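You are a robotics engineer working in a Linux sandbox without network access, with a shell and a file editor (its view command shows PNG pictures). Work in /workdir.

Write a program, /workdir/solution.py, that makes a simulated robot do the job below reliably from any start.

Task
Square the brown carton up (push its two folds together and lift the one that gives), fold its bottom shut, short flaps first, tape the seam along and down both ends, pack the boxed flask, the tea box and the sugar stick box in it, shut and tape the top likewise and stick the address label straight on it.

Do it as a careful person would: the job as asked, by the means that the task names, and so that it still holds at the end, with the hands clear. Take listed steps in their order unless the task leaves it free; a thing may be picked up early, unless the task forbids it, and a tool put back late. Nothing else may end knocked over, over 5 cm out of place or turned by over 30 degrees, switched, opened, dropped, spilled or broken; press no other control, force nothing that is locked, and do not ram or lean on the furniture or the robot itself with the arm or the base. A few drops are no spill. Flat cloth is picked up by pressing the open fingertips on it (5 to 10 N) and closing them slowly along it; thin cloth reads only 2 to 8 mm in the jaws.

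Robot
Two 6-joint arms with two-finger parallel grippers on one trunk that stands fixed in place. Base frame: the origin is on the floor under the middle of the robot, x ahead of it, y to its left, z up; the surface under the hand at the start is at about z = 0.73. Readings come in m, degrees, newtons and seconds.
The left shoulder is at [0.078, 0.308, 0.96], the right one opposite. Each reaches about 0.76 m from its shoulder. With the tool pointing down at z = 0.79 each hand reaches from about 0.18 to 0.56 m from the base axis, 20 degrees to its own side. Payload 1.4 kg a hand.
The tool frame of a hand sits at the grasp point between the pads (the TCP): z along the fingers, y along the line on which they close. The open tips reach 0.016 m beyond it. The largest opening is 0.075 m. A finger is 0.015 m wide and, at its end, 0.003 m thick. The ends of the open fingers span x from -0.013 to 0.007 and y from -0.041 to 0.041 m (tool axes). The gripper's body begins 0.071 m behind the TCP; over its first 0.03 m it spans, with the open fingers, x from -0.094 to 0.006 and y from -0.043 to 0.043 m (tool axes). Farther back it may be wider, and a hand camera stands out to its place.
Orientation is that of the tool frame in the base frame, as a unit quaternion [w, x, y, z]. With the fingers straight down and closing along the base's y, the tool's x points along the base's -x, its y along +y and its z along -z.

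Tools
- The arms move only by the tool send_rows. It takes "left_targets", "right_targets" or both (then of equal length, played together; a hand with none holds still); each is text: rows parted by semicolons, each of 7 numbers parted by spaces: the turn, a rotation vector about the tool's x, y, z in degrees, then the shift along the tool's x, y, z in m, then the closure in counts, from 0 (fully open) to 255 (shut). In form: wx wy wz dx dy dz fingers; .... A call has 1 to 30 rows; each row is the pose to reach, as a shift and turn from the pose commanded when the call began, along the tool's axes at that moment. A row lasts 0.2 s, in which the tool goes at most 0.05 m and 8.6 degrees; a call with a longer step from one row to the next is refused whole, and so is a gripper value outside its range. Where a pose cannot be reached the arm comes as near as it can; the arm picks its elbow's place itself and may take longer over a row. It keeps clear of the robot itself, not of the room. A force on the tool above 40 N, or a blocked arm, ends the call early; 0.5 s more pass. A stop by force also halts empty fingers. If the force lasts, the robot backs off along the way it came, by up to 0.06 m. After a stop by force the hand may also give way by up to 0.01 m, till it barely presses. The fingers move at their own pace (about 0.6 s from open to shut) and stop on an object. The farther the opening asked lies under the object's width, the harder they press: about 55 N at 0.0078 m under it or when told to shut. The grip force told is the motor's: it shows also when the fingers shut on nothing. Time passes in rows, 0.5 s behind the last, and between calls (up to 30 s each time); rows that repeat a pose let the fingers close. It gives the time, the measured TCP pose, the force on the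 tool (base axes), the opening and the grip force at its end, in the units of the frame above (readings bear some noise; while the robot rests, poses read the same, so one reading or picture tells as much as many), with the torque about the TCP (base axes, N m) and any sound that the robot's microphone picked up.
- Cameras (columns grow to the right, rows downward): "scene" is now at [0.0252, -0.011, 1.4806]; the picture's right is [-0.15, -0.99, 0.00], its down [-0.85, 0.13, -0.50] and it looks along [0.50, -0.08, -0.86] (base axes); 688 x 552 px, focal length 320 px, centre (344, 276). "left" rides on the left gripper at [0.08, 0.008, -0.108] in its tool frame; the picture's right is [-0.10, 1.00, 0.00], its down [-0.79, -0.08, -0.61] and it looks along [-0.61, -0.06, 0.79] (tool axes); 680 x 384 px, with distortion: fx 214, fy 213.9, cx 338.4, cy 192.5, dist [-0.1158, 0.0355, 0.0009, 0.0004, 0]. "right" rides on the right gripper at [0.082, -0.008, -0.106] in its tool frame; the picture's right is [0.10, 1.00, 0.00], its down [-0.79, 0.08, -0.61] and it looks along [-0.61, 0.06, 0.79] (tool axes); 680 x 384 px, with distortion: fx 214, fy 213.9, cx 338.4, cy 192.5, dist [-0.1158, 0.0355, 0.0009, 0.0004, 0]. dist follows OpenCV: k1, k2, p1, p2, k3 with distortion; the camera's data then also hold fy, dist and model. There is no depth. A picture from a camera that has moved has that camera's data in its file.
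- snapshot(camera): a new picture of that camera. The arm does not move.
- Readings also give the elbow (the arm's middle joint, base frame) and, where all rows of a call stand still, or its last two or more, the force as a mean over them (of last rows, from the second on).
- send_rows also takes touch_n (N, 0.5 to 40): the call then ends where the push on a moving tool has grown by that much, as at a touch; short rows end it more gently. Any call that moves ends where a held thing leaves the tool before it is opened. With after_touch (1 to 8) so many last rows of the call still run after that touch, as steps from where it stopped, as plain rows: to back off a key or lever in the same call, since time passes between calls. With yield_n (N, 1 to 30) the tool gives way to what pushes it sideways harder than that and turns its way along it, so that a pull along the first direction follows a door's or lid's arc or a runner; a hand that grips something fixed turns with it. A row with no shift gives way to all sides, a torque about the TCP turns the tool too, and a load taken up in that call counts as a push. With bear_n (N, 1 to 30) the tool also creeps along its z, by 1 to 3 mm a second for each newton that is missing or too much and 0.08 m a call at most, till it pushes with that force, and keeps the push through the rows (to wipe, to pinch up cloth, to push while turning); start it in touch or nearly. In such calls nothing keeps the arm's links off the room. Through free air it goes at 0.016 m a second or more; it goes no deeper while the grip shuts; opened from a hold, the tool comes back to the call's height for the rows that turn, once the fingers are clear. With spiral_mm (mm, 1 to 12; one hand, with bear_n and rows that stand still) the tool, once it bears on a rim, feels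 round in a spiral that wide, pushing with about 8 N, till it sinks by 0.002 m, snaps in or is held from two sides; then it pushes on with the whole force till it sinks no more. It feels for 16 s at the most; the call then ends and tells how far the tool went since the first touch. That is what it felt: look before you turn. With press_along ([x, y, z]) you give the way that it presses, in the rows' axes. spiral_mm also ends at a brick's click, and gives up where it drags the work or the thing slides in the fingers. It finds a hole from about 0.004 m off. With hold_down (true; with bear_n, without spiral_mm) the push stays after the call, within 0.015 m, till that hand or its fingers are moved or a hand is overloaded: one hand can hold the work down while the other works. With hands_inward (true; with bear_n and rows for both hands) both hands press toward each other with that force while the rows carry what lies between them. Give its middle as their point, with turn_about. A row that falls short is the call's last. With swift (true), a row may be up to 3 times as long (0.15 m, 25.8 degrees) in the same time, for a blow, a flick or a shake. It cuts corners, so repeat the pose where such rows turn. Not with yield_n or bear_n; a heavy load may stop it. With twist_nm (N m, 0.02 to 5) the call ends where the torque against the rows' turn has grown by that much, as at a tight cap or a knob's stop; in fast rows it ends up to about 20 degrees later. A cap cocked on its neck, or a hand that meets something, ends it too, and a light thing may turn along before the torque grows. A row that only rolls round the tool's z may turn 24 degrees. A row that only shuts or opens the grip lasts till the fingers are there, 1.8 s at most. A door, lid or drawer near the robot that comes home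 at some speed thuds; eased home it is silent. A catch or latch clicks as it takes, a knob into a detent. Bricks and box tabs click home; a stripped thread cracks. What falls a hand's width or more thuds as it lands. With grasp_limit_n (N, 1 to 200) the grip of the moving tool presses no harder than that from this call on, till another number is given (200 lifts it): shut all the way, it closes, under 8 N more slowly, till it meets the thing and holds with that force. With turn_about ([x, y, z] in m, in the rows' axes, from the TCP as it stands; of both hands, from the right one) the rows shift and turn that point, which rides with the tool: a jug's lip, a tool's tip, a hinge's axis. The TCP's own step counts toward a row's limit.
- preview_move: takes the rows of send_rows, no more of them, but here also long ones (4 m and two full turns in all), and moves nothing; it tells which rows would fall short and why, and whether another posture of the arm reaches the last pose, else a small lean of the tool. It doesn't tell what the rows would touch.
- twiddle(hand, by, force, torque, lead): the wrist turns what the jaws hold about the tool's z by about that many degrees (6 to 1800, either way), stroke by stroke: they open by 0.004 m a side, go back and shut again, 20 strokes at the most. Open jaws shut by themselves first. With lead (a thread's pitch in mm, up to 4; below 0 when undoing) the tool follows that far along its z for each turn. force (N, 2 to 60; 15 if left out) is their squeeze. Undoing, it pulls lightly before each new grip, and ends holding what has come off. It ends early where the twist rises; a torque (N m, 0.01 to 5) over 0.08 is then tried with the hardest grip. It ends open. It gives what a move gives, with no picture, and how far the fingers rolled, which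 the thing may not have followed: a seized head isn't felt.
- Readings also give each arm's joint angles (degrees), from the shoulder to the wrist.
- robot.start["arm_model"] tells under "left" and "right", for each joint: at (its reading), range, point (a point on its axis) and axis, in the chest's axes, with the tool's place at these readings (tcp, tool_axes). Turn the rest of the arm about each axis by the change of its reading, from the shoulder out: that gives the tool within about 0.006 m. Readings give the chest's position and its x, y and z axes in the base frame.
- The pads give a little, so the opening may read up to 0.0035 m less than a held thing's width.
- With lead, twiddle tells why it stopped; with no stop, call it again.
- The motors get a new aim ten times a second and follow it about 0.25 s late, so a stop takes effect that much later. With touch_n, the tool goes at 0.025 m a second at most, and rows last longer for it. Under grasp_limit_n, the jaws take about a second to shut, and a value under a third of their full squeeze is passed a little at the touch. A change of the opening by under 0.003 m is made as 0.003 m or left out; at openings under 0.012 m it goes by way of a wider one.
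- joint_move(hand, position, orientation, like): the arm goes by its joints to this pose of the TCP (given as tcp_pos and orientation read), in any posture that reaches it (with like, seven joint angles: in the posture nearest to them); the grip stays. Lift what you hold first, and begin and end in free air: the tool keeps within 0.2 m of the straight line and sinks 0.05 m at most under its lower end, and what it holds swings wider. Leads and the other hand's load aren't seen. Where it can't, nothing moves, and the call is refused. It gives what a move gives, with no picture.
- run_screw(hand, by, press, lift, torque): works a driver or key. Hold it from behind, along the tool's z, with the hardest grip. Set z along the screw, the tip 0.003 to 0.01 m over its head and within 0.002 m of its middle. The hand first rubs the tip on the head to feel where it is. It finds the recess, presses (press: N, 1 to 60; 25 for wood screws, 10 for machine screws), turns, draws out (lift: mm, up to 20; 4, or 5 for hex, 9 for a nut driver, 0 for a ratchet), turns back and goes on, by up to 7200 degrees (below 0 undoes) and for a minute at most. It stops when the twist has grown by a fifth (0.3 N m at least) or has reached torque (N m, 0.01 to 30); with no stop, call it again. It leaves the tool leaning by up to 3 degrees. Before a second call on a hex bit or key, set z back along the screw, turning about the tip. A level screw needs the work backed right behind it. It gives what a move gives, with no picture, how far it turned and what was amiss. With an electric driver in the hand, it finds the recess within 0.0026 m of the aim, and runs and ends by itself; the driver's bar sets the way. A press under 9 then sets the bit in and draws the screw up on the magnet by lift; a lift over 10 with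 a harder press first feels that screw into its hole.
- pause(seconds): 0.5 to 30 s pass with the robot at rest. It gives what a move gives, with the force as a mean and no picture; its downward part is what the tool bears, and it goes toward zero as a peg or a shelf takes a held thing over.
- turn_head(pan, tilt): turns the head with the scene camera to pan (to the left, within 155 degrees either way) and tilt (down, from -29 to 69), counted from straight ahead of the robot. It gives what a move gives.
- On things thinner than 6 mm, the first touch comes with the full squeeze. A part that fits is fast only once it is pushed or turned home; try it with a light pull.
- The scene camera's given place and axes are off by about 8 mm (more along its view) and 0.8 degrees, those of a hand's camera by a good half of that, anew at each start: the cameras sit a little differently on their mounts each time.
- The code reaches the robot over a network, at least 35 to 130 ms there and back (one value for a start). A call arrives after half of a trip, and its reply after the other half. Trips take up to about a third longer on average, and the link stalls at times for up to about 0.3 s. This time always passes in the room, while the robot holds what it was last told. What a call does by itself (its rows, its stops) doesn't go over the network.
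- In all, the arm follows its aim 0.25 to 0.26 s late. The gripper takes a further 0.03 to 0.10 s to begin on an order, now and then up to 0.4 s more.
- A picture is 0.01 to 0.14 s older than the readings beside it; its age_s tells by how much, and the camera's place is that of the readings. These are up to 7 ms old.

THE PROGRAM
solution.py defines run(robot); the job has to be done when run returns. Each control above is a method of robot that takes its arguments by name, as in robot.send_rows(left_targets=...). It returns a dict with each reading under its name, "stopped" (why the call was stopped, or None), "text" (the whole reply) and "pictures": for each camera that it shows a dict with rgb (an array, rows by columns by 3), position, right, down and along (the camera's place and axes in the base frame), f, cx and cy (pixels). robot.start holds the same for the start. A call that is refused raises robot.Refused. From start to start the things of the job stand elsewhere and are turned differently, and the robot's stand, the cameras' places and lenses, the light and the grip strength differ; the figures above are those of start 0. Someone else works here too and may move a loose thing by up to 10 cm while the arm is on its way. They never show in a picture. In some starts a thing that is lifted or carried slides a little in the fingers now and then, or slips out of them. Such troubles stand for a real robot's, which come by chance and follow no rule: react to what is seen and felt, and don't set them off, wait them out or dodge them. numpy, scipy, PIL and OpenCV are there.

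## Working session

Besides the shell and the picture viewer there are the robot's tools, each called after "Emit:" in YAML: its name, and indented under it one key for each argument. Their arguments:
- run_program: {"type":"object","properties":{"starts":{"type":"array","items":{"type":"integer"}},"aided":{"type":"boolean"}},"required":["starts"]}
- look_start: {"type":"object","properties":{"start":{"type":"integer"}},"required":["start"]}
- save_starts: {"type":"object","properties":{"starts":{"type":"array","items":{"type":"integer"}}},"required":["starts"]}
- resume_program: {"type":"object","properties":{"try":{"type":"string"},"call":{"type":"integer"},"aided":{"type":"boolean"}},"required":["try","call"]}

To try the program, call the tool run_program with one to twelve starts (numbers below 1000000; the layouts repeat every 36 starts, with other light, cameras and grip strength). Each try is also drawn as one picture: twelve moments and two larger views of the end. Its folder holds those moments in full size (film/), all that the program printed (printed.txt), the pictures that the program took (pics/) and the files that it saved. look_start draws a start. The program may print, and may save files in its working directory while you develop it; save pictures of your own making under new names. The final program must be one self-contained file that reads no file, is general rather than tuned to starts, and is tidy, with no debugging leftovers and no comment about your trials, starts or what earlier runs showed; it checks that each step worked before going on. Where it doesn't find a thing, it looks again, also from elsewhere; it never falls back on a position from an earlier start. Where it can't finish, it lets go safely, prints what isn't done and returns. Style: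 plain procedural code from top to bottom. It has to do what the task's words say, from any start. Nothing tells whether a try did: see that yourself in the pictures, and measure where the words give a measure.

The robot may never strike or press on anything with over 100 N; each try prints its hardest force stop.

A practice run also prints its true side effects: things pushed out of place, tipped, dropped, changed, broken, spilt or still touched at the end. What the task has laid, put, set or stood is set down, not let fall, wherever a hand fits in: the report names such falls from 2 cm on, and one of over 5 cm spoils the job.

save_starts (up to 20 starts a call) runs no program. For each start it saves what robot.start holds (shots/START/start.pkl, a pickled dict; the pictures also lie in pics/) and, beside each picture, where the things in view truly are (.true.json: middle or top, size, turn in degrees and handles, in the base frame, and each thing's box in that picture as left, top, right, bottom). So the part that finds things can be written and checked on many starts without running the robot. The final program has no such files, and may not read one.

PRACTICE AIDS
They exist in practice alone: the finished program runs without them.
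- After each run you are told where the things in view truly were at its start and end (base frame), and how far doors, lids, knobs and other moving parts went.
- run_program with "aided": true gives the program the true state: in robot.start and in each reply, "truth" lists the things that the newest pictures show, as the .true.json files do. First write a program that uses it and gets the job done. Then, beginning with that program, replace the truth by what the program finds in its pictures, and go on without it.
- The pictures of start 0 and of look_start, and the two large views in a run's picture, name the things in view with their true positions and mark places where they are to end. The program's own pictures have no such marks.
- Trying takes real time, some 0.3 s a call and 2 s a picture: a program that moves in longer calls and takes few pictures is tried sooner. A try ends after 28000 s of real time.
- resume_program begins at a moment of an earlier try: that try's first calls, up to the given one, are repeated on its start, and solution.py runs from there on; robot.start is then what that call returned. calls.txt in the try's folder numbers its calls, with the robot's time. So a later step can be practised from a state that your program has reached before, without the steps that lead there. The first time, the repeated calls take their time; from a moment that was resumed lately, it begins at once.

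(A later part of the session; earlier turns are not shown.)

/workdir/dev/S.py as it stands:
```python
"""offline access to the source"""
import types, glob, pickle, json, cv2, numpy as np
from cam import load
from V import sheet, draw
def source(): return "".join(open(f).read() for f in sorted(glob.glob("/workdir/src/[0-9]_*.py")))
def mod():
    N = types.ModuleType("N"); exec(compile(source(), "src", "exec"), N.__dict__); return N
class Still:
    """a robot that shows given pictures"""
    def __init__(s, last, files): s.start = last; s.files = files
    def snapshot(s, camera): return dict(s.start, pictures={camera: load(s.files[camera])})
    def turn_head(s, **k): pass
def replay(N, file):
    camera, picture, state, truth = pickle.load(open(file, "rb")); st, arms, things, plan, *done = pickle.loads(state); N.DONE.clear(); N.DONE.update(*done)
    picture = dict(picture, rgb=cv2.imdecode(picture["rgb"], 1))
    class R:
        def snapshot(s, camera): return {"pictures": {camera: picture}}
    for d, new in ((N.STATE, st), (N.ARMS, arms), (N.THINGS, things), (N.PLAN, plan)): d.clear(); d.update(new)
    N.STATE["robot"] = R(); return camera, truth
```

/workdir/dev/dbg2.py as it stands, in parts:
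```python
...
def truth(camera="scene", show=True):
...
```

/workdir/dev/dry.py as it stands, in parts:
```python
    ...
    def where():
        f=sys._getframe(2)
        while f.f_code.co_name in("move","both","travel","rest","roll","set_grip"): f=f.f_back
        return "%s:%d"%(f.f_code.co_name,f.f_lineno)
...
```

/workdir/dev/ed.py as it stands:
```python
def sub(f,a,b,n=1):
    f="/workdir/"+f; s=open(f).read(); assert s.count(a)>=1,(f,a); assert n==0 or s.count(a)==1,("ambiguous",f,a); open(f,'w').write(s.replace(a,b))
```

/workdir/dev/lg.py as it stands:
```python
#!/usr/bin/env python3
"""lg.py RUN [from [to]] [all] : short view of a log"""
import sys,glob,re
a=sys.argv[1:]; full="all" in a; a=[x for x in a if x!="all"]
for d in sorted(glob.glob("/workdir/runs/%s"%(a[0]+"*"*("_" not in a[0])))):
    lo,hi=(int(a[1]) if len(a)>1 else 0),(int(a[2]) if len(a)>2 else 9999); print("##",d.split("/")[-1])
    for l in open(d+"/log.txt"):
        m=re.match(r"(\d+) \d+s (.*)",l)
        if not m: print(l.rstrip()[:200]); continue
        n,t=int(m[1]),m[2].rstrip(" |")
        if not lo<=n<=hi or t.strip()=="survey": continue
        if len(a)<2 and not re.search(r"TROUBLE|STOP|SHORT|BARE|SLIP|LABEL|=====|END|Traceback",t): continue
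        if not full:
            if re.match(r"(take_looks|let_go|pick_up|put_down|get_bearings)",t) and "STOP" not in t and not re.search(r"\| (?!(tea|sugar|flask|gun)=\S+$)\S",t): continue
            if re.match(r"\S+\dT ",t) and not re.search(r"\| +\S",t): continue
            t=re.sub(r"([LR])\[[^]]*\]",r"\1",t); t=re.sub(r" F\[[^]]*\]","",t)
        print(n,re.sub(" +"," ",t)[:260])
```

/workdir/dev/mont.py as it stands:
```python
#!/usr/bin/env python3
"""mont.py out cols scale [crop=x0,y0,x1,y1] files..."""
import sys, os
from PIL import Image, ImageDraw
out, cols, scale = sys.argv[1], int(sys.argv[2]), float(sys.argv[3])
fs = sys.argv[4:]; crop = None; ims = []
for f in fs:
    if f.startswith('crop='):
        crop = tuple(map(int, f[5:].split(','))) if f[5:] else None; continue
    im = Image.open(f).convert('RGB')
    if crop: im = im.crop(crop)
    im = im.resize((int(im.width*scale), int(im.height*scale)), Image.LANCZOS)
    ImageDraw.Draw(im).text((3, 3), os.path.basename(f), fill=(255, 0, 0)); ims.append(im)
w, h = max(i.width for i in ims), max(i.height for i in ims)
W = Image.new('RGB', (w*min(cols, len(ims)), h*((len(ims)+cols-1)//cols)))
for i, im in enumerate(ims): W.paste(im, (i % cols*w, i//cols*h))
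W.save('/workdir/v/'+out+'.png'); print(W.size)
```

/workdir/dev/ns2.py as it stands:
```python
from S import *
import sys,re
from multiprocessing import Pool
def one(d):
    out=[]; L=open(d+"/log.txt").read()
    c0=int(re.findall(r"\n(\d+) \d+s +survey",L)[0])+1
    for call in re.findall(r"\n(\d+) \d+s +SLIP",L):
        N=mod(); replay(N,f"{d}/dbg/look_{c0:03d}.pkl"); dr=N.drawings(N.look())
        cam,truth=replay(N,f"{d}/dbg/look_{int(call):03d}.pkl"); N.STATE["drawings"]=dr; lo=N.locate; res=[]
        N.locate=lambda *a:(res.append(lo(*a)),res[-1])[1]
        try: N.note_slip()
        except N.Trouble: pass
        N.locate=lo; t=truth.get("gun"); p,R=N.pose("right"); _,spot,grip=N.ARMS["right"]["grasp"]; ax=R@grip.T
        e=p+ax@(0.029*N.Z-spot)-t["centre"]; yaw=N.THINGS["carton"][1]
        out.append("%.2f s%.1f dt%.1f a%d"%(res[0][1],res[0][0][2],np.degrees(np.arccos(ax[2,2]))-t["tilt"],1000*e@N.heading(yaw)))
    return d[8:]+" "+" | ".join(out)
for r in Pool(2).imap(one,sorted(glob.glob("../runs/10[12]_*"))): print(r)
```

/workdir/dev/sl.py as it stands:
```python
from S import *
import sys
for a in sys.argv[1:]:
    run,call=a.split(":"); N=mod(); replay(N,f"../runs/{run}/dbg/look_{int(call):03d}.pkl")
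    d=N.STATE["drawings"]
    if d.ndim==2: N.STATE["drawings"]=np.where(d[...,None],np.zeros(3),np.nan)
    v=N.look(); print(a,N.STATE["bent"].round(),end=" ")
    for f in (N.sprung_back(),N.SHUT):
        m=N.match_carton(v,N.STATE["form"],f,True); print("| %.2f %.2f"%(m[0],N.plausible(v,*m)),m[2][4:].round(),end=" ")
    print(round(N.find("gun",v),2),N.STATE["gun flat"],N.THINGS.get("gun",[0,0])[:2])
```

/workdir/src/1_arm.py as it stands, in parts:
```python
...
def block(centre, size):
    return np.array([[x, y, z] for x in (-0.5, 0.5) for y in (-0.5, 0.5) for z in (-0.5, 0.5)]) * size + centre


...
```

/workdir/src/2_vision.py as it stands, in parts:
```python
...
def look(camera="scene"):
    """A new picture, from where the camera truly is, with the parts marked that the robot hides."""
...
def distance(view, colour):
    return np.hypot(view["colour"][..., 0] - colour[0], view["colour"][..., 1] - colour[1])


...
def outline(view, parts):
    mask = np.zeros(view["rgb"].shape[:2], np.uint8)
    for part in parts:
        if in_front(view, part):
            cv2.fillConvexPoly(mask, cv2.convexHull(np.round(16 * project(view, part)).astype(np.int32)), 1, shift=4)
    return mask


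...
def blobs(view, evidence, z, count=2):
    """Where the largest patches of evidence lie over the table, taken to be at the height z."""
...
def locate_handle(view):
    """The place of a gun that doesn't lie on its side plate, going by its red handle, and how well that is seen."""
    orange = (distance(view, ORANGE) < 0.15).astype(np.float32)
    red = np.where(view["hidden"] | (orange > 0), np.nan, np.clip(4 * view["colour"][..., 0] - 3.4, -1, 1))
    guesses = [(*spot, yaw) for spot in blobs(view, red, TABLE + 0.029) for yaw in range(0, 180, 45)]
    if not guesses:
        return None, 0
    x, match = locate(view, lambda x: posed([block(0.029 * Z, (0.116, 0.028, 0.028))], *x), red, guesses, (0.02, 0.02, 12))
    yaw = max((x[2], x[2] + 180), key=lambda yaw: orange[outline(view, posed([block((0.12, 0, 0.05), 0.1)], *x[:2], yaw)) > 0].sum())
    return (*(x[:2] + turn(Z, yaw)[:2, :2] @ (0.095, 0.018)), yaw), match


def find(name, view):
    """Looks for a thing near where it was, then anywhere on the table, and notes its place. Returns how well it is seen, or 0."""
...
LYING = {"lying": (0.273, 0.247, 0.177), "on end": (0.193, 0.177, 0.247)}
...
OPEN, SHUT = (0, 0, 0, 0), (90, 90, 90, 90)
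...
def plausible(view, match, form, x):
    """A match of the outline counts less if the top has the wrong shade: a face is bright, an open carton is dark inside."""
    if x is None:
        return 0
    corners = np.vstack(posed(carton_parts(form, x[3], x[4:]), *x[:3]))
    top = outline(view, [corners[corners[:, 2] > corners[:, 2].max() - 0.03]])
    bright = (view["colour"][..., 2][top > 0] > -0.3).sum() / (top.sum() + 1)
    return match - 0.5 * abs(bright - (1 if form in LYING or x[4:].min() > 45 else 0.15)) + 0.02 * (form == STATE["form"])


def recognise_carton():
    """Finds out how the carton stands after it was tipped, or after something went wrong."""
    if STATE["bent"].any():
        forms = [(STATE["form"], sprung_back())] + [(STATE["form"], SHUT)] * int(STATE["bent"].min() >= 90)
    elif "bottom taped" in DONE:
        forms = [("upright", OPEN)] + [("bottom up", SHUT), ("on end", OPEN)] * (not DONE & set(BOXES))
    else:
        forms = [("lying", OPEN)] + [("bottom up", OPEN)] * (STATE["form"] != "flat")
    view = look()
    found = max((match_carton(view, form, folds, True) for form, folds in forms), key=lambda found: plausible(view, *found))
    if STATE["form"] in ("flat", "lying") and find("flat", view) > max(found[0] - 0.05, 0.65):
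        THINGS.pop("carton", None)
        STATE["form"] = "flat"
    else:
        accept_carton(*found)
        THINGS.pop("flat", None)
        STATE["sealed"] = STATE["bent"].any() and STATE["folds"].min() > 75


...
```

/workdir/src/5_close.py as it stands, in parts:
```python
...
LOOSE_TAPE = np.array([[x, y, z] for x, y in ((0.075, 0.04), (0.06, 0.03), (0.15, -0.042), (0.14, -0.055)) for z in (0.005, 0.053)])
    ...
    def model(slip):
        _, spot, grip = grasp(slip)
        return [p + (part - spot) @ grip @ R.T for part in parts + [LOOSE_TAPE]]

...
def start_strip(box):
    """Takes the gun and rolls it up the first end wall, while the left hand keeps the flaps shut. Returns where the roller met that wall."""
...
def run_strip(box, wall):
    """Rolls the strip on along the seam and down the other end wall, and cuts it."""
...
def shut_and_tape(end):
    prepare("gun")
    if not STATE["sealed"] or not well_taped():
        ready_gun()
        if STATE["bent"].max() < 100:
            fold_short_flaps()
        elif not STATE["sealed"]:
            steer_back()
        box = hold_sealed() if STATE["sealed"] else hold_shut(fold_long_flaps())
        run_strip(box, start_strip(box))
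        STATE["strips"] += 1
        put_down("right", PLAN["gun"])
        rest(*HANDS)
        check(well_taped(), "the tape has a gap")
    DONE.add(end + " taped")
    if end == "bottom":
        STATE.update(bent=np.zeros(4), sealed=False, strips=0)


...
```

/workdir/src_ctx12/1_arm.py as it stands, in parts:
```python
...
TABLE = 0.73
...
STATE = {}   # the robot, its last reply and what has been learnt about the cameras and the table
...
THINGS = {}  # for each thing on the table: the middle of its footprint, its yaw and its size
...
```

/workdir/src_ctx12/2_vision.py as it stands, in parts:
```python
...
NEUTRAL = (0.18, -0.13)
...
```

```bash
cd /workdir; cat src/3_things.py; sed -n 428,504p src/2_vision.py | tail -22; cat dev/ns.py; diff <(sed -n '/^def note_slip/,/^def start_strip/p' src_ctx12/5_close.py) <(sed -n '/^def note_slip/,/^def start_strip/p' src/5_close.py)
```

```text
# ---------------------------------------------------------------- moving loose things

# A grasp is a thing's name with the TCP's place and the tool's axes in the thing's own frame.
WEIGHT = {"flask": 2.5, "tea": 0.7, "sugar": 1.0, "gun": 3.8}
GUN_BALLS = np.array([[0.033, 0.0075, 0.029, 0.06], [0.1, -0.035, 0.029, 0.036], [0.135, -0.045, 0.029, 0.03],
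                      [-0.09, -0.018, 0.029, 0.02], [-0.135, -0.018, 0.029, 0.02]])
HANDLE = np.array([-0.052, -0.018, 0.026])
FOR_TAPING = ("gun", HANDLE, tool(180, 105))


def box_grasp(name, pitch, ahead):
    return name, np.array([ahead, 0, THINGS[name][2][2] - 0.004]), tool(0, pitch)


def holding(grasp, origin, axes, width=0.0, borne=1.0, push=(0, 0, 0), at=(0, 0, 0)):
    """The way that puts a grasped thing's frame at `origin`, bears part of its weight and pushes at its point `at`."""
    name, spot, grip = grasp
    weight, balance = borne * WEIGHT[name] * Z, np.array([0.02 * (name == "gun"), 0, 0.025])
    twist = np.cross(axes @ (balance - spot), weight) + np.cross(axes @ (at - spot), push)
    return way(origin + axes @ spot, axes @ grip, width, weight + push, twist=twist)


def over(grasp, place, rise, width=0.0, borne=0.0):
    return holding(grasp, place[0] + rise * Z, turn(Z, place[1]), width, borne)


def cover(grasp, size=None):
    """Balls, in the tool's axes, that cover a grasped thing."""
    name, spot, grip = grasp
    balls = GUN_BALLS
    if name in BOXES:
        length, width, height = size
        balls = np.array([[x, 0, height / 2, 0.65 * width] for x in np.linspace(-0.5, 0.5, 4) * (length - width)])
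    return [np.c_[(balls[:, :3] - spot) @ grip, balls[:, 3]]]


def grasp_ease(hand, grasp, place, things):
    return ease(hand, [over(grasp, place, rise, WIDE) for rise in (0, 0.075)], things)


def pick_up(hand, grasp, yaw):
    """Takes a thing, whose yaw is counted as `yaw`, and lifts it a little."""
    name = grasp[0]
    place = THINGS[name] = (THINGS[name][0], yaw, THINGS[name][2])
    travel(hand, over(grasp, place, 0.06, WIDE))
    if find(name, look(hand)) and apart(place, THINGS[name]) < (0.022 if name == "gun" else 0.015):
        place = blend(place, (THINGS[name][0], yaw + wrap(THINGS[name][1] - yaw, 180)), 0 if name == "gun" else 0.6)
    else:
        rest(hand)
        survey(name)
        check(apart(place, THINGS[name]) < 0.012, "the %s was moved" % name)
        travel(hand, over(grasp, place, 0.06, WIDE))
    move(hand, over(grasp, place, 0.04, WIDE), speed=0.1)
    trim(hand)
    move(hand, over(grasp, place, 0, WIDE), speed=0.08)
    check(lag(hand)[2] < 0.01, "the fingers don't get down beside the " + name)
    move(hand, over(grasp, place, 0), grasp_limit_n=200 if name == "gun" else 14)
    check(opening(hand) > 0.015, "the %s isn't in the jaws" % name)
    length, width, height = THINGS.pop(name)[2]
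    if name in BOXES and abs(opening(hand) + 0.001 - height) < abs(opening(hand) + 0.001 - width):
        width, height = height, width
    ARMS[hand].update(held=cover(grasp, (length, width, height)), grasp=grasp, source=(*place[:2], (length, width, height)))
    move(hand, over(grasp, place, 0.01, borne=1), over(grasp, place, 0.075, borne=1), speed=0.08)
    glance()


def vacant(place, size):
    return all(gap((*place[:2], size), THINGS[name]) > 0.003 for name in BOXES if name in THINGS)


def put_down(hand, place):
    grasp = ARMS[hand]["grasp"]
    travel(hand, over(grasp, place, 0.075, borne=1))
    glance()
    check(vacant(place, ARMS[hand]["source"][2]), "something lies where the %s is to go" % grasp[0])
    trim(hand)
    move(hand, over(grasp, place, 0.015, borne=1), speed=0.08)
    if lag(hand)[2] > 0.012:
        move(hand, over(grasp, place, 0.075, borne=1), speed=0.08)
        raise Trouble("the %s doesn't get down to the table" % grasp[0])
    move(hand, over(grasp, place, 0, borne=1), over(grasp, place, -0.004), speed=0.05)
    width = min(opening(hand) + 0.025, WIDE)
    ARMS[hand]["held"] = []
    THINGS[grasp[0]] = (*place[:2], ARMS[hand]["source"][2])
    move(hand, over(grasp, place, 0, width))
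    move(hand, over(grasp, place, 0.07, width), speed=0.1)


def put_back(hand):
    """Sets down what a hand holds where it came from, or on the nearest free spot."""
    centre, yaw, size = ARMS[hand]["source"]
    spots = [(centre + distance * heading(angle), yaw) for distance in (0, 0.03, 0.06, 0.09, 0.12) for angle in range(0, 360, 45)]
    free = [spot for spot in spots if vacant(spot, size) and grasp_ease(hand, ARMS[hand]["grasp"], spot, obstacles()) > 0]
    put_down(hand, (free + spots)[0])


def let_go(hand):
    """Sets down what a hand holds, or opens it, and draws it back."""
    untrim(hand)
    if ARMS[hand]["held"] and opening(hand) > 0.015:
        put_back(hand)
    else:
        (p, R), width = pose(hand), min(opening(hand) + 0.015, WIDE)
        ARMS[hand]["held"] = []
        move(hand, *[way(p, R, width)] * 3, way(p - 0.06 * R[:, 2] + 0.02 * Z, R, width), speed=0.08)


def gun_grasp(start, goal, things):
    """How well the gun can be carried from one place to another, and the best grasp for that."""
    best = -np.inf, None
    for axes in [tool(0, pitch) for pitch in (65, 75, 55, 85, 45, 38)] + [tool(180, pitch) for pitch in (105, 90, 75)]:
        rating = min(grasp_ease("right", ("gun", HANDLE, axes), place, things) for place in (start, goal))
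        if rating > best[0]:
            best = rating, ("gun", HANDLE, axes)
    return best


def lead_gun(options, width, force):
    """Of several pairs of ways, takes the one that suits best: grips the gun's handle at the first and leads it to the second."""
    centre, yaw, _ = THINGS["gun"]
    things = obstacles("gun") + [(centre + turn(Z, yaw) @ [0.05, 0, 0], yaw, (0.13, 0.11, 0.045))]
    _, (p, R), (p1, R1) = max(options, key=lambda option: ease("right", [way(*option[1], width), way(*option[2], width)], things) - option[0])
    travel("right", way(p - 0.05 * R[:, 2] + 0.03 * Z, R, width))
    move("right", way(p - 0.04 * R[:, 2], R), speed=0.08)
    trim("right")
    move("right", way(p, R), speed=0.06)
    move("right", way(p, R, 0), grasp_limit_n=force)
    move("right", way(p1, R1), speed=0.06, spin=25)
    move("right", *[way(p1, R1, width)] * 3, way(p1 - 0.08 * R1[:, 2] + 0.01 * Z, R1), speed=0.06)
    rest("right")


def draw_gun():
    """Draws the gun nearer over the table. The hand may be turned and leant against the handle, to reach further."""
    centre, yaw, _ = THINGS["gun"]
    shift, options = PLAN["gun"][0] - centre, []
    for back, end, pitch, swing, lean in product((0.01, 0.045, 0.08), (0, 180), (45, 55, 70), (0, -25, 25), (0, -15, 15, -30, 30)):
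        p = centre + turn(Z, yaw) @ (HANDLE + [-back, 0, 0.0002 * abs(lean)])
        R = turn(Z, yaw + swing) @ turn(X, lean) @ tool(end, pitch)
        options.append(((abs(swing) + abs(lean)) / 80, (p, R), (p + shift * min(1, 0.11 / np.linalg.norm(shift)), R)))
    lead_gun(options, 0.064, 10)


def roll_gun():
    """Tips the gun over to its left, which is the way to its side plate."""
    centre, yaw, _ = THINGS["gun"]
    p, axes = centre + turn(Z, yaw) @ (HANDLE - 0.02 * X), turn(Z, yaw)
    lead_gun([(0, (p, axes @ grip), (p + axes @ [0, 0.03, 0.016], axes @ turn(X, -48) @ grip))
              for grip in (tool(0, 65), tool(0, 55), tool(0, 80), tool(180, 100), tool(180, 115))], 0.06, 60)


def shift_gun(goal):
    """Carries the gun to a place. If it lies too far out or not on its side plate, that is put right first."""
    for _ in range(6):
        rating, grasp = gun_grasp(THINGS["gun"], goal, obstacles("gun"))
        near = np.linalg.norm((THINGS["gun"][0] - PLAN["gun"][0])[:2]) < 0.13
        if STATE["gun flat"] and (rating > 0.15 or near):
            pick_up("right", grasp, THINGS["gun"][1])
            put_down("right", goal)
            rest("right")
            survey("gun")
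            return
        if near:
            roll_gun()
        else:
            draw_gun()
        survey("gun")
    raise Trouble("the gun can't be laid flat within reach")


def dragging(place, spot, rise=0.0, push=(0, 0, 0)):
    """Open fingertips on a spot of the carton's top: how far to the left of its middle, how high, and the hand's swing."""
    along, top, swing = spot
    R, tip = tool(place[1] + swing, 80), on_table(*place[0][:2]) + along * heading(place[1] + 90) + (top + rise) * Z
    return way(tip - R @ TIP, R, WIDE, push, tip)


def drag(start, goal, spots, press):
    """Slides the carton over the table with fingertips pressed on each hand's spot. Only two hands can turn it."""
    def through(*stages, speed):
        follow({hand: [dragging(blend(start, goal, part), spot, rise, press * (0.45 * pull * pulls[hand] - down * Z))
                       for part, rise, down, pull in stages] for hand, spot in spots.items()}, speed=speed, spin=20)

    goal, pulls = blend(start, goal, 1 + min(0.4, 0.02 / len(spots) / apart(start, goal))), {}
    for hand, spot in spots.items():
        shift = dragging(goal, spot)[0] - dragging(start, spot)[0]
        pulls[hand] = shift / max(np.linalg.norm(shift), 0.02)
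        travel(hand, dragging(start, spot, 0.05))
    confirm_carton()
    through((0, 0.015, 0, 0), speed=0.08)
    trim(*spots)
    through((0, 0, 0, 0), (0, 0, 1, 0), speed=0.05)
    through(*[(part, 0, 1, 1) for part in (0, 0.25, 0.5, 0.75, 1)], speed=0.06)
    through((1, 0, 1, 0), (1, 0, 0, 0), (1, 0.06, 0, 0), speed=0.08)


def slide_to(goal):
    """Slides the shut carton to a place, unless it is near enough, and returns how it then stands."""
    box = find_carton(SHUT)
    for _ in range(3):
        if apart(box, (goal[0], box[1])) > 0.02:
            drag(box, (goal[0], box[1]), {"right": (0, RIM[STATE["form"]] + 0.004, 0)}, 8)
            note_carton(STATE["form"], (goal[0], box[1]), SHUT)
            rest("right")
            box = find_carton(SHUT)
    return box


    ARMS[hand].update(offset=x[:6], shift=shift(x))
    ARMS[hand]["way"] = way(*pose(hand), WIDE)


def get_bearings():
    rest(*HANDS)
    STATE["table colour"].clear()
    calibrate_scene()
    THINGS.clear()
    names = (*BOXES, "flat", "gun", "feeder", "leaflet")
    survey(*names)
    STATE["drawings"] = drawings(look())
    STATE.setdefault("gun place", THINGS["gun"])
    for hand in HANDS:
        if not ARMS[hand]["offset"].any():
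            before, looks = dict(THINGS), take_looks(hand)
            survey(*names)
            check(all(apart(before[name], THINGS[name]) < 0.015 for name in (*BOXES, "flat")), "something was moved")
            calibrate_arm(hand, looks, ARMS[hand]["home"])
    DONE.add("bearings")


from S import *
import sys
ims=[]
for a in sys.argv[1:]:
    run,call=a.split(":"); N=mod(); import re; c0=int(re.findall(r"\n(\d+) \d+s +survey",open(f"../runs/{run}/log.txt").read())[0])+1; replay(N,f"../runs/{run}/dbg/look_{c0:03d}.pkl"); dr=N.drawings(N.look()); cam,truth=replay(N,f"../runs/{run}/dbg/look_{int(call):03d}.pkl"); lo=N.locate; N.STATE['drawings']=dr
    def locate(view,model,ev,*r):
        x,m=lo(view,model,ev,*r); print(a,np.round(x*[1000,1000,1][:len(x)],1),round(m,2),truth.get("gun",{}).get("tilt"))
        im=view["rgb"].copy(); e=np.dstack([np.where(np.isnan(ev),128,(ev>0)*255),np.where(np.isnan(ev),0,(ev+1)*127),np.where(np.isnan(ev),128,0)]).astype(np.uint8)
        mask=N.outline(view,model(x)); l,t,w,h=cv2.boundingRect(mask); cx,cy=l+w//2,t+h//2
        for i in (im,e):
            i=cv2.resize(np.ascontiguousarray(i[max(cy-80,0):max(cy-80,0)+160,cx-60:cx+60]),None,fx=2,fy=2); mk=cv2.resize(mask[max(cy-80,0):max(cy-80,0)+160,cx-60:cx+60],None,fx=2,fy=2,interpolation=0)
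            cv2.drawContours(i,cv2.findContours(mk,cv2.RETR_LIST,1)[0],-1,(0,255,255),1); ims.append(i)
        return x,m
    N.locate=locate
    try: N.note_slip()
    except N.Trouble as e: print(e)
cv2.imwrite("../v/a.png",np.hstack(ims)[:,:,::-1])
4c4,5
<     parts, evidence = shape("gun", dict(view, hidden=STATE["drawings"] | view["hidden"] & (view["colour"][..., 2] < -0.8)))[:2]
---
>     drawn = np.linalg.norm((view["colour"] - STATE["drawings"])[..., :2], axis=-1) < 0.12
>     parts, evidence = shape("gun", dict(view, hidden=drawn | view["hidden"] & (distance(view, NEUTRAL) < 0.25)))[:2]
11c12
<         return [p + (part - spot) @ grip @ R.T for part in parts]
---
>         return [p + (part - spot) @ grip @ R.T for part in parts + [LOOSE_TAPE]]
```

```bash
cd /workdir/dev; export OMP_NUM_THREADS=1 OPENBLAS_NUM_THREADS=1; cat ed.py; python3 - <<'E'
from ed import *
sub("src/5_close.py",'drawn | view["hidden"] & (distance(view, NEUTRAL) < 0.25)','drawn | view["hidden"] & (view["colour"][..., 2] < -0.8)')
E
time python3 ns2.py; python3 - <<'E'
from ed import *
sub("src/5_close.py",'parts + [LOOSE_TAPE]]','parts]')
E
python3 ns2.py
```

```text
def sub(f,a,b,n=1):
    f="/workdir/"+f; s=open(f).read(); assert s.count(a)>=1,(f,a); assert n==0 or s.count(a)==1,("ambiguous",f,a); open(f,'w').write(s.replace(a,b))
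101_start10 
101_start19 
101_start22 0.89 s-1.9 dt1.0 a0 | 0.84 s-1.6 dt0.2 a1
101_start4 0.87 s-0.6 dt-0.3 a-1 | 0.84 s-2.1 dt1.3 a2 | 0.76 s-1.9 dt0.9 a2 | 0.75 s0.4 dt0.6 a1
101_start5 0.78 s-2.1 dt2.0 a7 | 0.81 s-2.3 dt2.3 a5 | 0.75 s-0.7 dt1.0 a2
101_start7 0.87 s-1.0 dt0.3 a2 | 0.83 s-2.1 dt1.9 a3 | 0.77 s-1.4 dt0.5 a4 | 0.70 s-6.8 dt0.6 a2
102_start0 0.90 s-1.2 dt0.1 a1 | 0.79 s-6.1 dt1.0 a5
102_start10 0.85 s-1.2 dt1.6 a6 | 0.75 s-2.9 dt2.9 a9
102_start11 
102_start13 
102_start19 
102_start25 0.88 s-1.5 dt0.4 a0 | 0.86 s-1.6 dt0.5 a0
102_start30 0.86 s-0.9 dt1.6 a4 | 0.83 s0.4 dt-0.6 a0
102_start34 0.90 s-0.9 dt-0.4 a2 | 0.83 s-2.0 dt1.3 a4
102_start8 
102_start9 0.80 s-2.2 dt1.4 a3 | 0.70 s-2.4 dt1.5 a4 | 0.71 s-2.1 dt1.0 a4 | 0.68 s-3.4 dt2.4 a5 | 0.81 s-2.7 dt1.8 a2
101_start10 
101_start19 
101_start22 0.80 s-1.7 dt0.9 a0 | 0.77 s-1.4 dt-0.1 a0
101_start4 0.81 s-0.9 dt0.0 a0 | 0.73 s-1.8 dt1.0 a1 | 0.73 s-1.9 dt0.9 a2 | 0.73 s0.8 dt0.2 a0
101_start5 0.64 s-0.6 dt0.4 a4 | 0.71 s-3.1 dt3.0 a5 | 0.72 s-2.5 dt2.7 a5
101_start7 0.80 s-0.6 dt-0.1 a1 | 0.75 s-2.1 dt1.9 a3 | 0.77 s-1.0 dt0.2 a3 | 0.76 s-6.5 dt0.4 a2
102_start0 0.81 s-1.0 dt-0.0 a1 | 0.68 s-6.7 dt1.6 a4
102_start10 0.75 s-0.9 dt1.4 a5 | 0.72 s-2.0 dt1.9 a5
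102_start11 
102_start13 
102_start19 
102_start25 0.79 s-1.2 dt0.1 a0 | 0.79 s-1.5 dt0.4 a0
102_start30 0.70 s-0.9 dt1.6 a4 | 0.74 s0.3 dt-0.4 a0
102_start34 0.81 s-0.8 dt-0.4 a2 | 0.76 s-1.3 dt0.5 a2
102_start8 
102_start9 0.70 s-2.1 dt1.3 a2 | 0.65 s-2.8 dt2.0 a5 | 0.69 s-3.5 dt2.4 a7 | 0.67 s-2.6 dt1.6 a3 | 0.75 s-2.9 dt2.0 a2
real	0m2.831s
user	0m3.982s
sys	0m0.503s
```

```bash
cd /workdir/dev; export OMP_NUM_THREADS=1 OPENBLAS_NUM_THREADS=1; python3 - <<'E'
from ed import *
import re
s=open("/workdir/src/5_close.py").read()
s=re.sub(r"LOOSE_TAPE = .*\n","",s); open("/workdir/src/5_close.py","w").write(s)
sub("src/2_vision.py","""    return match - 0.5 * abs(bright - (1 if form in LYING or x[4:].min() > 45 else 0.15)) + 0.02 * (form == STATE["form"])""",
"""    expected = 1 if form in LYING else np.interp(x[4:].min(), (10, 45, 80), (0.15, 0.5, 1))
    return match - 0.5 * abs(bright - expected) + 0.02 * (form == STATE["form"])""")
E
python3 sl.py 102_start0:463 102_start0:497 102_start34:462 102_start9:287 102_start19:197; ls ../runs/102_start34/dbg | grep -E "46[0-9]"; python3 lg.py 102_start34 | tail -20; python3 lg.py 102_start19 | tail
```

```text
102_start0:463 [118.  90. 118.  90.] | 0.79 0.56 [65. 48. 61. 44.] | 0.84 0.85 [90. 90. 90. 91.] 0.8 True (array([ 0.42910111, -0.4979952 ,  0.73      ]), np.float64(69.17400369453776))
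102_start0:497 [118.  90. 118.  90.] | 0.79 0.55 [64. 47. 62. 42.] | 0.84 0.85 [90. 90. 92. 92.] 0.8 True (array([ 0.42863953, -0.49795872,  0.73      ]), np.float64(69.5223004496026))
102_start34:462 [118.  90. 118.  90.] | 0.82 0.63 [62. 47. 62. 46.] | 0.86 0.86 [90. 90. 90. 90.] 0 False [0, 0]
102_start9:287 [118.  90. 118.  90.] | 0.81 0.57 [64. 46. 61. 42.] | 0.87 0.87 [90. 90. 91. 91.] 0.79 True (array([ 0.42325035, -0.49433152,  0.73      ]), np.float64(65.40920824083776))
102_start19:197 [118.  90. 118.  90.] | 0.78 0.68 [64. 45. 59. 51.] | 0.80 0.69 [90. 87. 91. 91.] 0.77 True (array([ 0.65226674, -0.44846952,  0.73      ]), np.float64(106.7095808289132))
462_scene_recognise_carton.jpg
463_scene_prepare.jpg
464_scene_prepare.jpg
466_scene_prepare.jpg
469_scene_prepare.jpg
ck_462.pkl
look_462.pkl
look_463.pkl
look_464.pkl
look_466.pkl
look_469.pkl
118 ===== 2 stand it bottom up real 258s
130 ===== 3 shut and tape the bottom real 288s
141 put_down:985T |R e[0,0,0] r0 o0.0 | gun=[488,-573,759,39,0] STOP stopped in row 5 (right hand): the held thing left the tool; the commanded pose is now the measured one
146 ===== 3 shut and tape the bottom real 313s
221  SLIP [-2,0,1] -1.0 err[6,-3,1] tilt 89.8 err[7,-1,-1] tilt 90.8 true 91
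270  BARE 0
272  BARE 0
273 ===== 4 lay it on its end real 630s
289 ===== 5 stand it upright real 662s
301 ===== 6 pack the flask real 689s
320 ===== 7 pack the tea real 728s
339 ===== 8 pack the sugar real 760s
358 ===== 9 shut and tape the top real 798s
416  SLIP [-3,0,4] -1.3 err[0,-3,0] tilt 90.3 err[3,2,-4] tilt 91.5 true 91
454 put_down:985T |R e[0,0,0] r0 o0.0 | gun=[509,-556,777,59,94] thud STOP stopped in row 17 (right hand): the held thing left the tool; the commanded pose is now the measured one
462 ===== 9 shut and tape the top real 1103s
474 ===== 9 shut and tape the top real 1115s
486 ===== 9 shut and tape the top real 1125s
498 ===== 9 shut and tape the top real 1134s
509 END real 1142s
203 ===== 3 shut and tape the bottom real 436s
206 TROUBLE command:211 the right arm doesn't reach
207 pick_up:957T |R e[5,0,-1] r0 o75.0 | STOP the right arm doesn't reach
209 ===== 3 shut and tape the bottom real 441s
212 TROUBLE command:211 the right arm doesn't reach
213 pick_up:957T |R e[5,0,-1] r0 o75.0 | STOP the right arm doesn't reach
215 ===== 3 shut and tape the bottom real 447s
218 TROUBLE command:211 the right arm doesn't reach
219 pick_up:957T |R e[5,0,-1] r0 o75.0 | STOP the right arm doesn't reach
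220 END real 451s
```

```bash
cd /workdir/dev; ls ../runs/102_start19/dbg | grep -E "^19[0-9]_"; python3 mont.py a 3 1.6 crop=170,130,520,400 ../runs/102_start19/dbg/197_*.jpg ../runs/102_start34/dbg/462_*.jpg ../runs/102_start34/dbg/464_*.jpg
```

```text
191_scene_ready_gun.jpg
192_scene_trouble.jpg
193_scene_pick_up_957T.jpg
197_scene_recognise_carton.jpg
198_scene_prepare.jpg
199_scene_prepare.jpg
(1680, 432)
```

View /workdir/v/a.png

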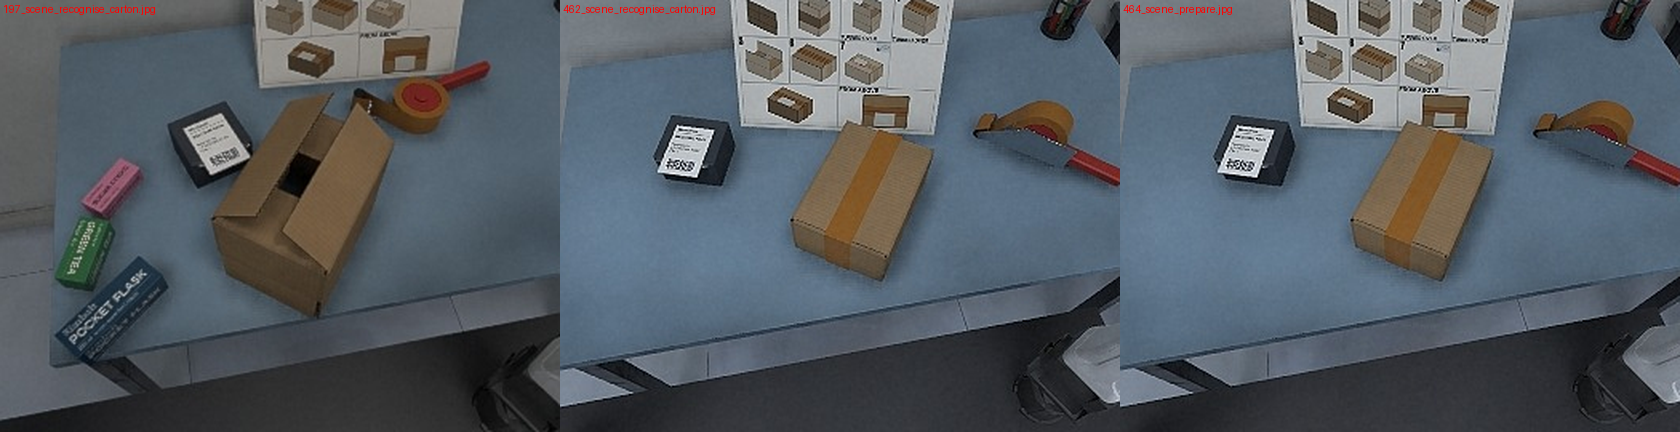

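```bash
cd /workdir/dev; export OMP_NUM_THREADS=1 OPENBLAS_NUM_THREADS=1; python3 - <<'E'
from ed import *
sub("src/2_vision.py","(0.15, 0.5, 1))","(0.15, 0.7, 1))")
sub("src/2_vision.py","""[(STATE["form"], SHUT)] * int(STATE["bent"].min() >= 90)""","""[(STATE["form"], SHUT)] * (STATE["strips"] > 0)""")
sub("src/5_close.py","""        run_strip(box, start_strip(box))
        STATE["strips"] += 1
""","""        wall = start_strip(box)
        STATE["strips"] += 1
        run_strip(box, wall)
""")
E
python3 sl.py 102_start34:462 102_start19:197
cat > h1.py <<'E'
from S import *
import sys
ims=[]
for a in sys.argv[1:]:
    run,call=a.split(":"); N=mod(); cam,truth=replay(N,f"../runs/{run}/dbg/look_{int(call):03d}.pkl"); lo=N.locate
    print(truth.get("gun"))
    def locate(view,model,ev,g,*r):
        x,m=lo(view,model,ev,g,*r); print(a,np.round(x*[1000,1000,1][:len(x)],1),round(m,2),np.round(g[::4],3).tolist())
        im=view["rgb"].copy(); e=np.dstack([np.where(np.isnan(ev),128,(ev>0)*255),np.where(np.isnan(ev),0,(ev+1)*127),np.where(np.isnan(ev),128,0)]).astype(np.uint8)
        mask=N.outline(view,model(x))
        for i in (im,e):
            i=cv2.resize(np.ascontiguousarray(i[120:300,400:600]),None,fx=2,fy=2); mk=cv2.resize(mask[120:300,400:600],None,fx=2,fy=2,interpolation=0)
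            cv2.drawContours(i,cv2.findContours(mk,cv2.RETR_LIST,1)[0],-1,(0,255,255),1); ims.append(i)
        return x,m
    N.locate=locate
    print(N.find("gun",N.look()),N.THINGS.get("gun"),N.STATE["edges"])
cv2.imwrite("../v/a.png",np.hstack(ims)[:,:,::-1])
E
python3 h1.py 102_start34:464
```

```text
102_start34:462 [118.  90. 118.  90.] | 0.82 0.72 [62. 47. 62. 46.] | 0.86 0.86 [90. 90. 90. 90.] 0 False [0, 0]
102_start19:197 [118.  90. 118.  90.] | 0.78 0.78 [64. 45. 59. 51.] | 0.80 0.69 [90. 87. 91. 91.] 0.77 True (array([ 0.65226674, -0.44846952,  0.73      ]), np.float64(106.7095808289132))
{'name': 'red tape gun', 'centre': [0.526, -0.565, 0.776], 'size': [0.307, 0.125, 0.058], 'yaw': 52.0, 'tilt': 90, 'foot_top_z': [0.696, 0.855], 'handles': [[0.469, -0.636, 0.748]], 'call': 464}
102_start34:464 [ 472.9 -145.6  133.6] 0.23 [[0.473, -0.146, 0.0], [0.473, -0.146, 180.0], [0.596, -0.559, 0.0], [0.596, -0.559, 180.0]]
102_start34:464 [ 463.2 -625.2   56.1] 0.45 [[0.456, -0.634, 0.0], [0.566, -0.566, 0.0]]
0 None (np.float64(0.2509619020732045), np.float64(0.44705412997880817))
```

View /workdir/v/a.png

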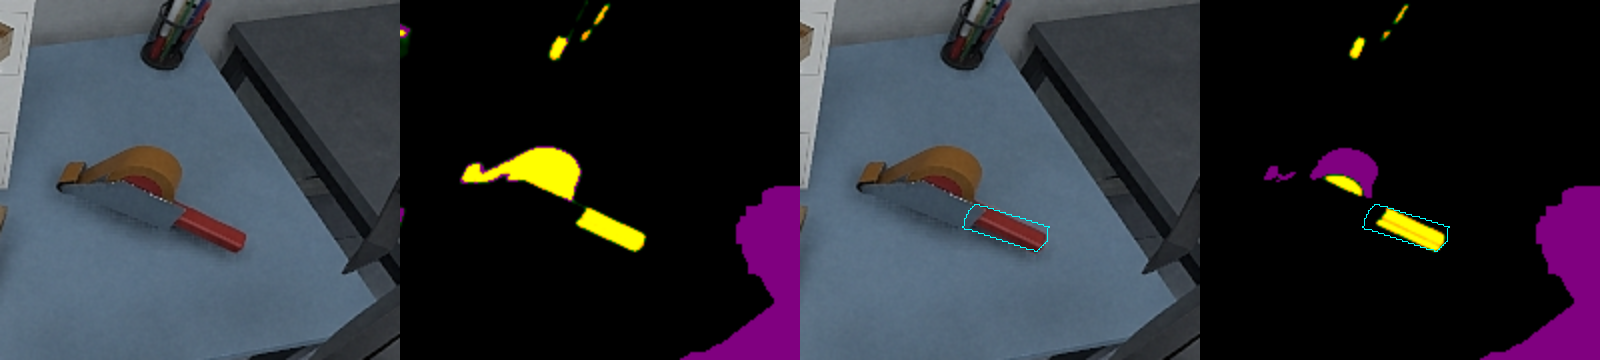

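```bash
cd /workdir/dev; export OMP_NUM_THREADS=1 OPENBLAS_NUM_THREADS=1; python3 - <<'E'
from ed import *
sub("src/2_vision.py","[block(0.029 * Z, (0.116, 0.028, 0.028))]","[block(0.022 * Z, (0.09, 0.024, 0.024))]")
sub("src/2_vision.py","np.clip(4 * view[\"colour\"][..., 0] - 3.4, -1, 1))","np.clip(4 * view[\"colour\"][..., 0] - 2.8, -1, 1))")
sub("src/2_vision.py","blobs(view, red, TABLE + 0.029)","blobs(view, red, TABLE + 0.022, 4)")
sub("src/2_vision.py","@ (0.095, 0.018)), yaw)","@ (0.108, 0.018)), yaw)")
E
python3 h1.py 102_start34:464 102_start34:466; ls ../runs/102_start34/dbg | tail -30 | tr '\n' ' '
```

```text
{'name': 'red tape gun', 'centre': [0.526, -0.565, 0.776], 'size': [0.307, 0.125, 0.058], 'yaw': 52.0, 'tilt': 90, 'foot_top_z': [0.696, 0.855], 'handles': [[0.469, -0.636, 0.748]], 'call': 464}
102_start34:464 [ 472.9 -145.6  133.6] 0.23 [[0.473, -0.146, 0.0], [0.473, -0.146, 180.0], [0.596, -0.559, 0.0], [0.596, -0.559, 180.0]]
102_start34:464 [ 460.1 -639.4   47.4] 0.81 [[0.46, -0.639, 0.0], [0.572, -0.571, 0.0], [0.899, -0.733, 0.0], [0.982, -0.867, 0.0]]
0.80754536 (array([ 0.52000041, -0.54772271,  0.73      ]), np.float64(47.39719819100003), (0.307, 0.125, 0.058)) (np.float64(0.2509619020732045), np.float64(0.44705412997880817))
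{'name': 'red tape gun', 'centre': [0.526, -0.565, 0.776], 'size': [0.307, 0.125, 0.058], 'yaw': 52.0, 'tilt': 90, 'foot_top_z': [0.696, 0.855], 'handles': [[0.469, -0.636, 0.748]], 'call': 466}
102_start34:466 [ 473.  -145.6  133.6] 0.23 [[0.473, -0.146, 0.0], [0.473, -0.146, 180.0], [0.596, -0.559, 0.0], [0.596, -0.559, 180.0]]
102_start34:466 [ 460.2 -639.2   47.4] 0.81 [[0.46, -0.639, 0.0], [0.572, -0.571, 0.0], [0.897, -0.732, 0.0], [0.982, -0.867, 0.0]]
0.8118484 (array([ 0.52011622, -0.54754276,  0.73      ]), np.float64(47.39062692295019), (0.307, 0.125, 0.058)) (np.float64(0.2509619020732045), np.float64(0.44705412997880817))
look_396.pkl look_402.pkl look_407.pkl look_409.pkl look_414.pkl look_416.pkl look_462.pkl look_463.pkl look_464.pkl look_466.pkl look_469.pkl look_472.pkl look_474.pkl look_475.pkl look_476.pkl look_478.pkl look_481.pkl look_484.pkl look_486.pkl look_487.pkl look_488.pkl look_490.pkl look_493.pkl look_496.pkl look_498.pkl look_499.pkl look_500.pkl look_502.pkl look_505.pkl look_508.pkl 
```

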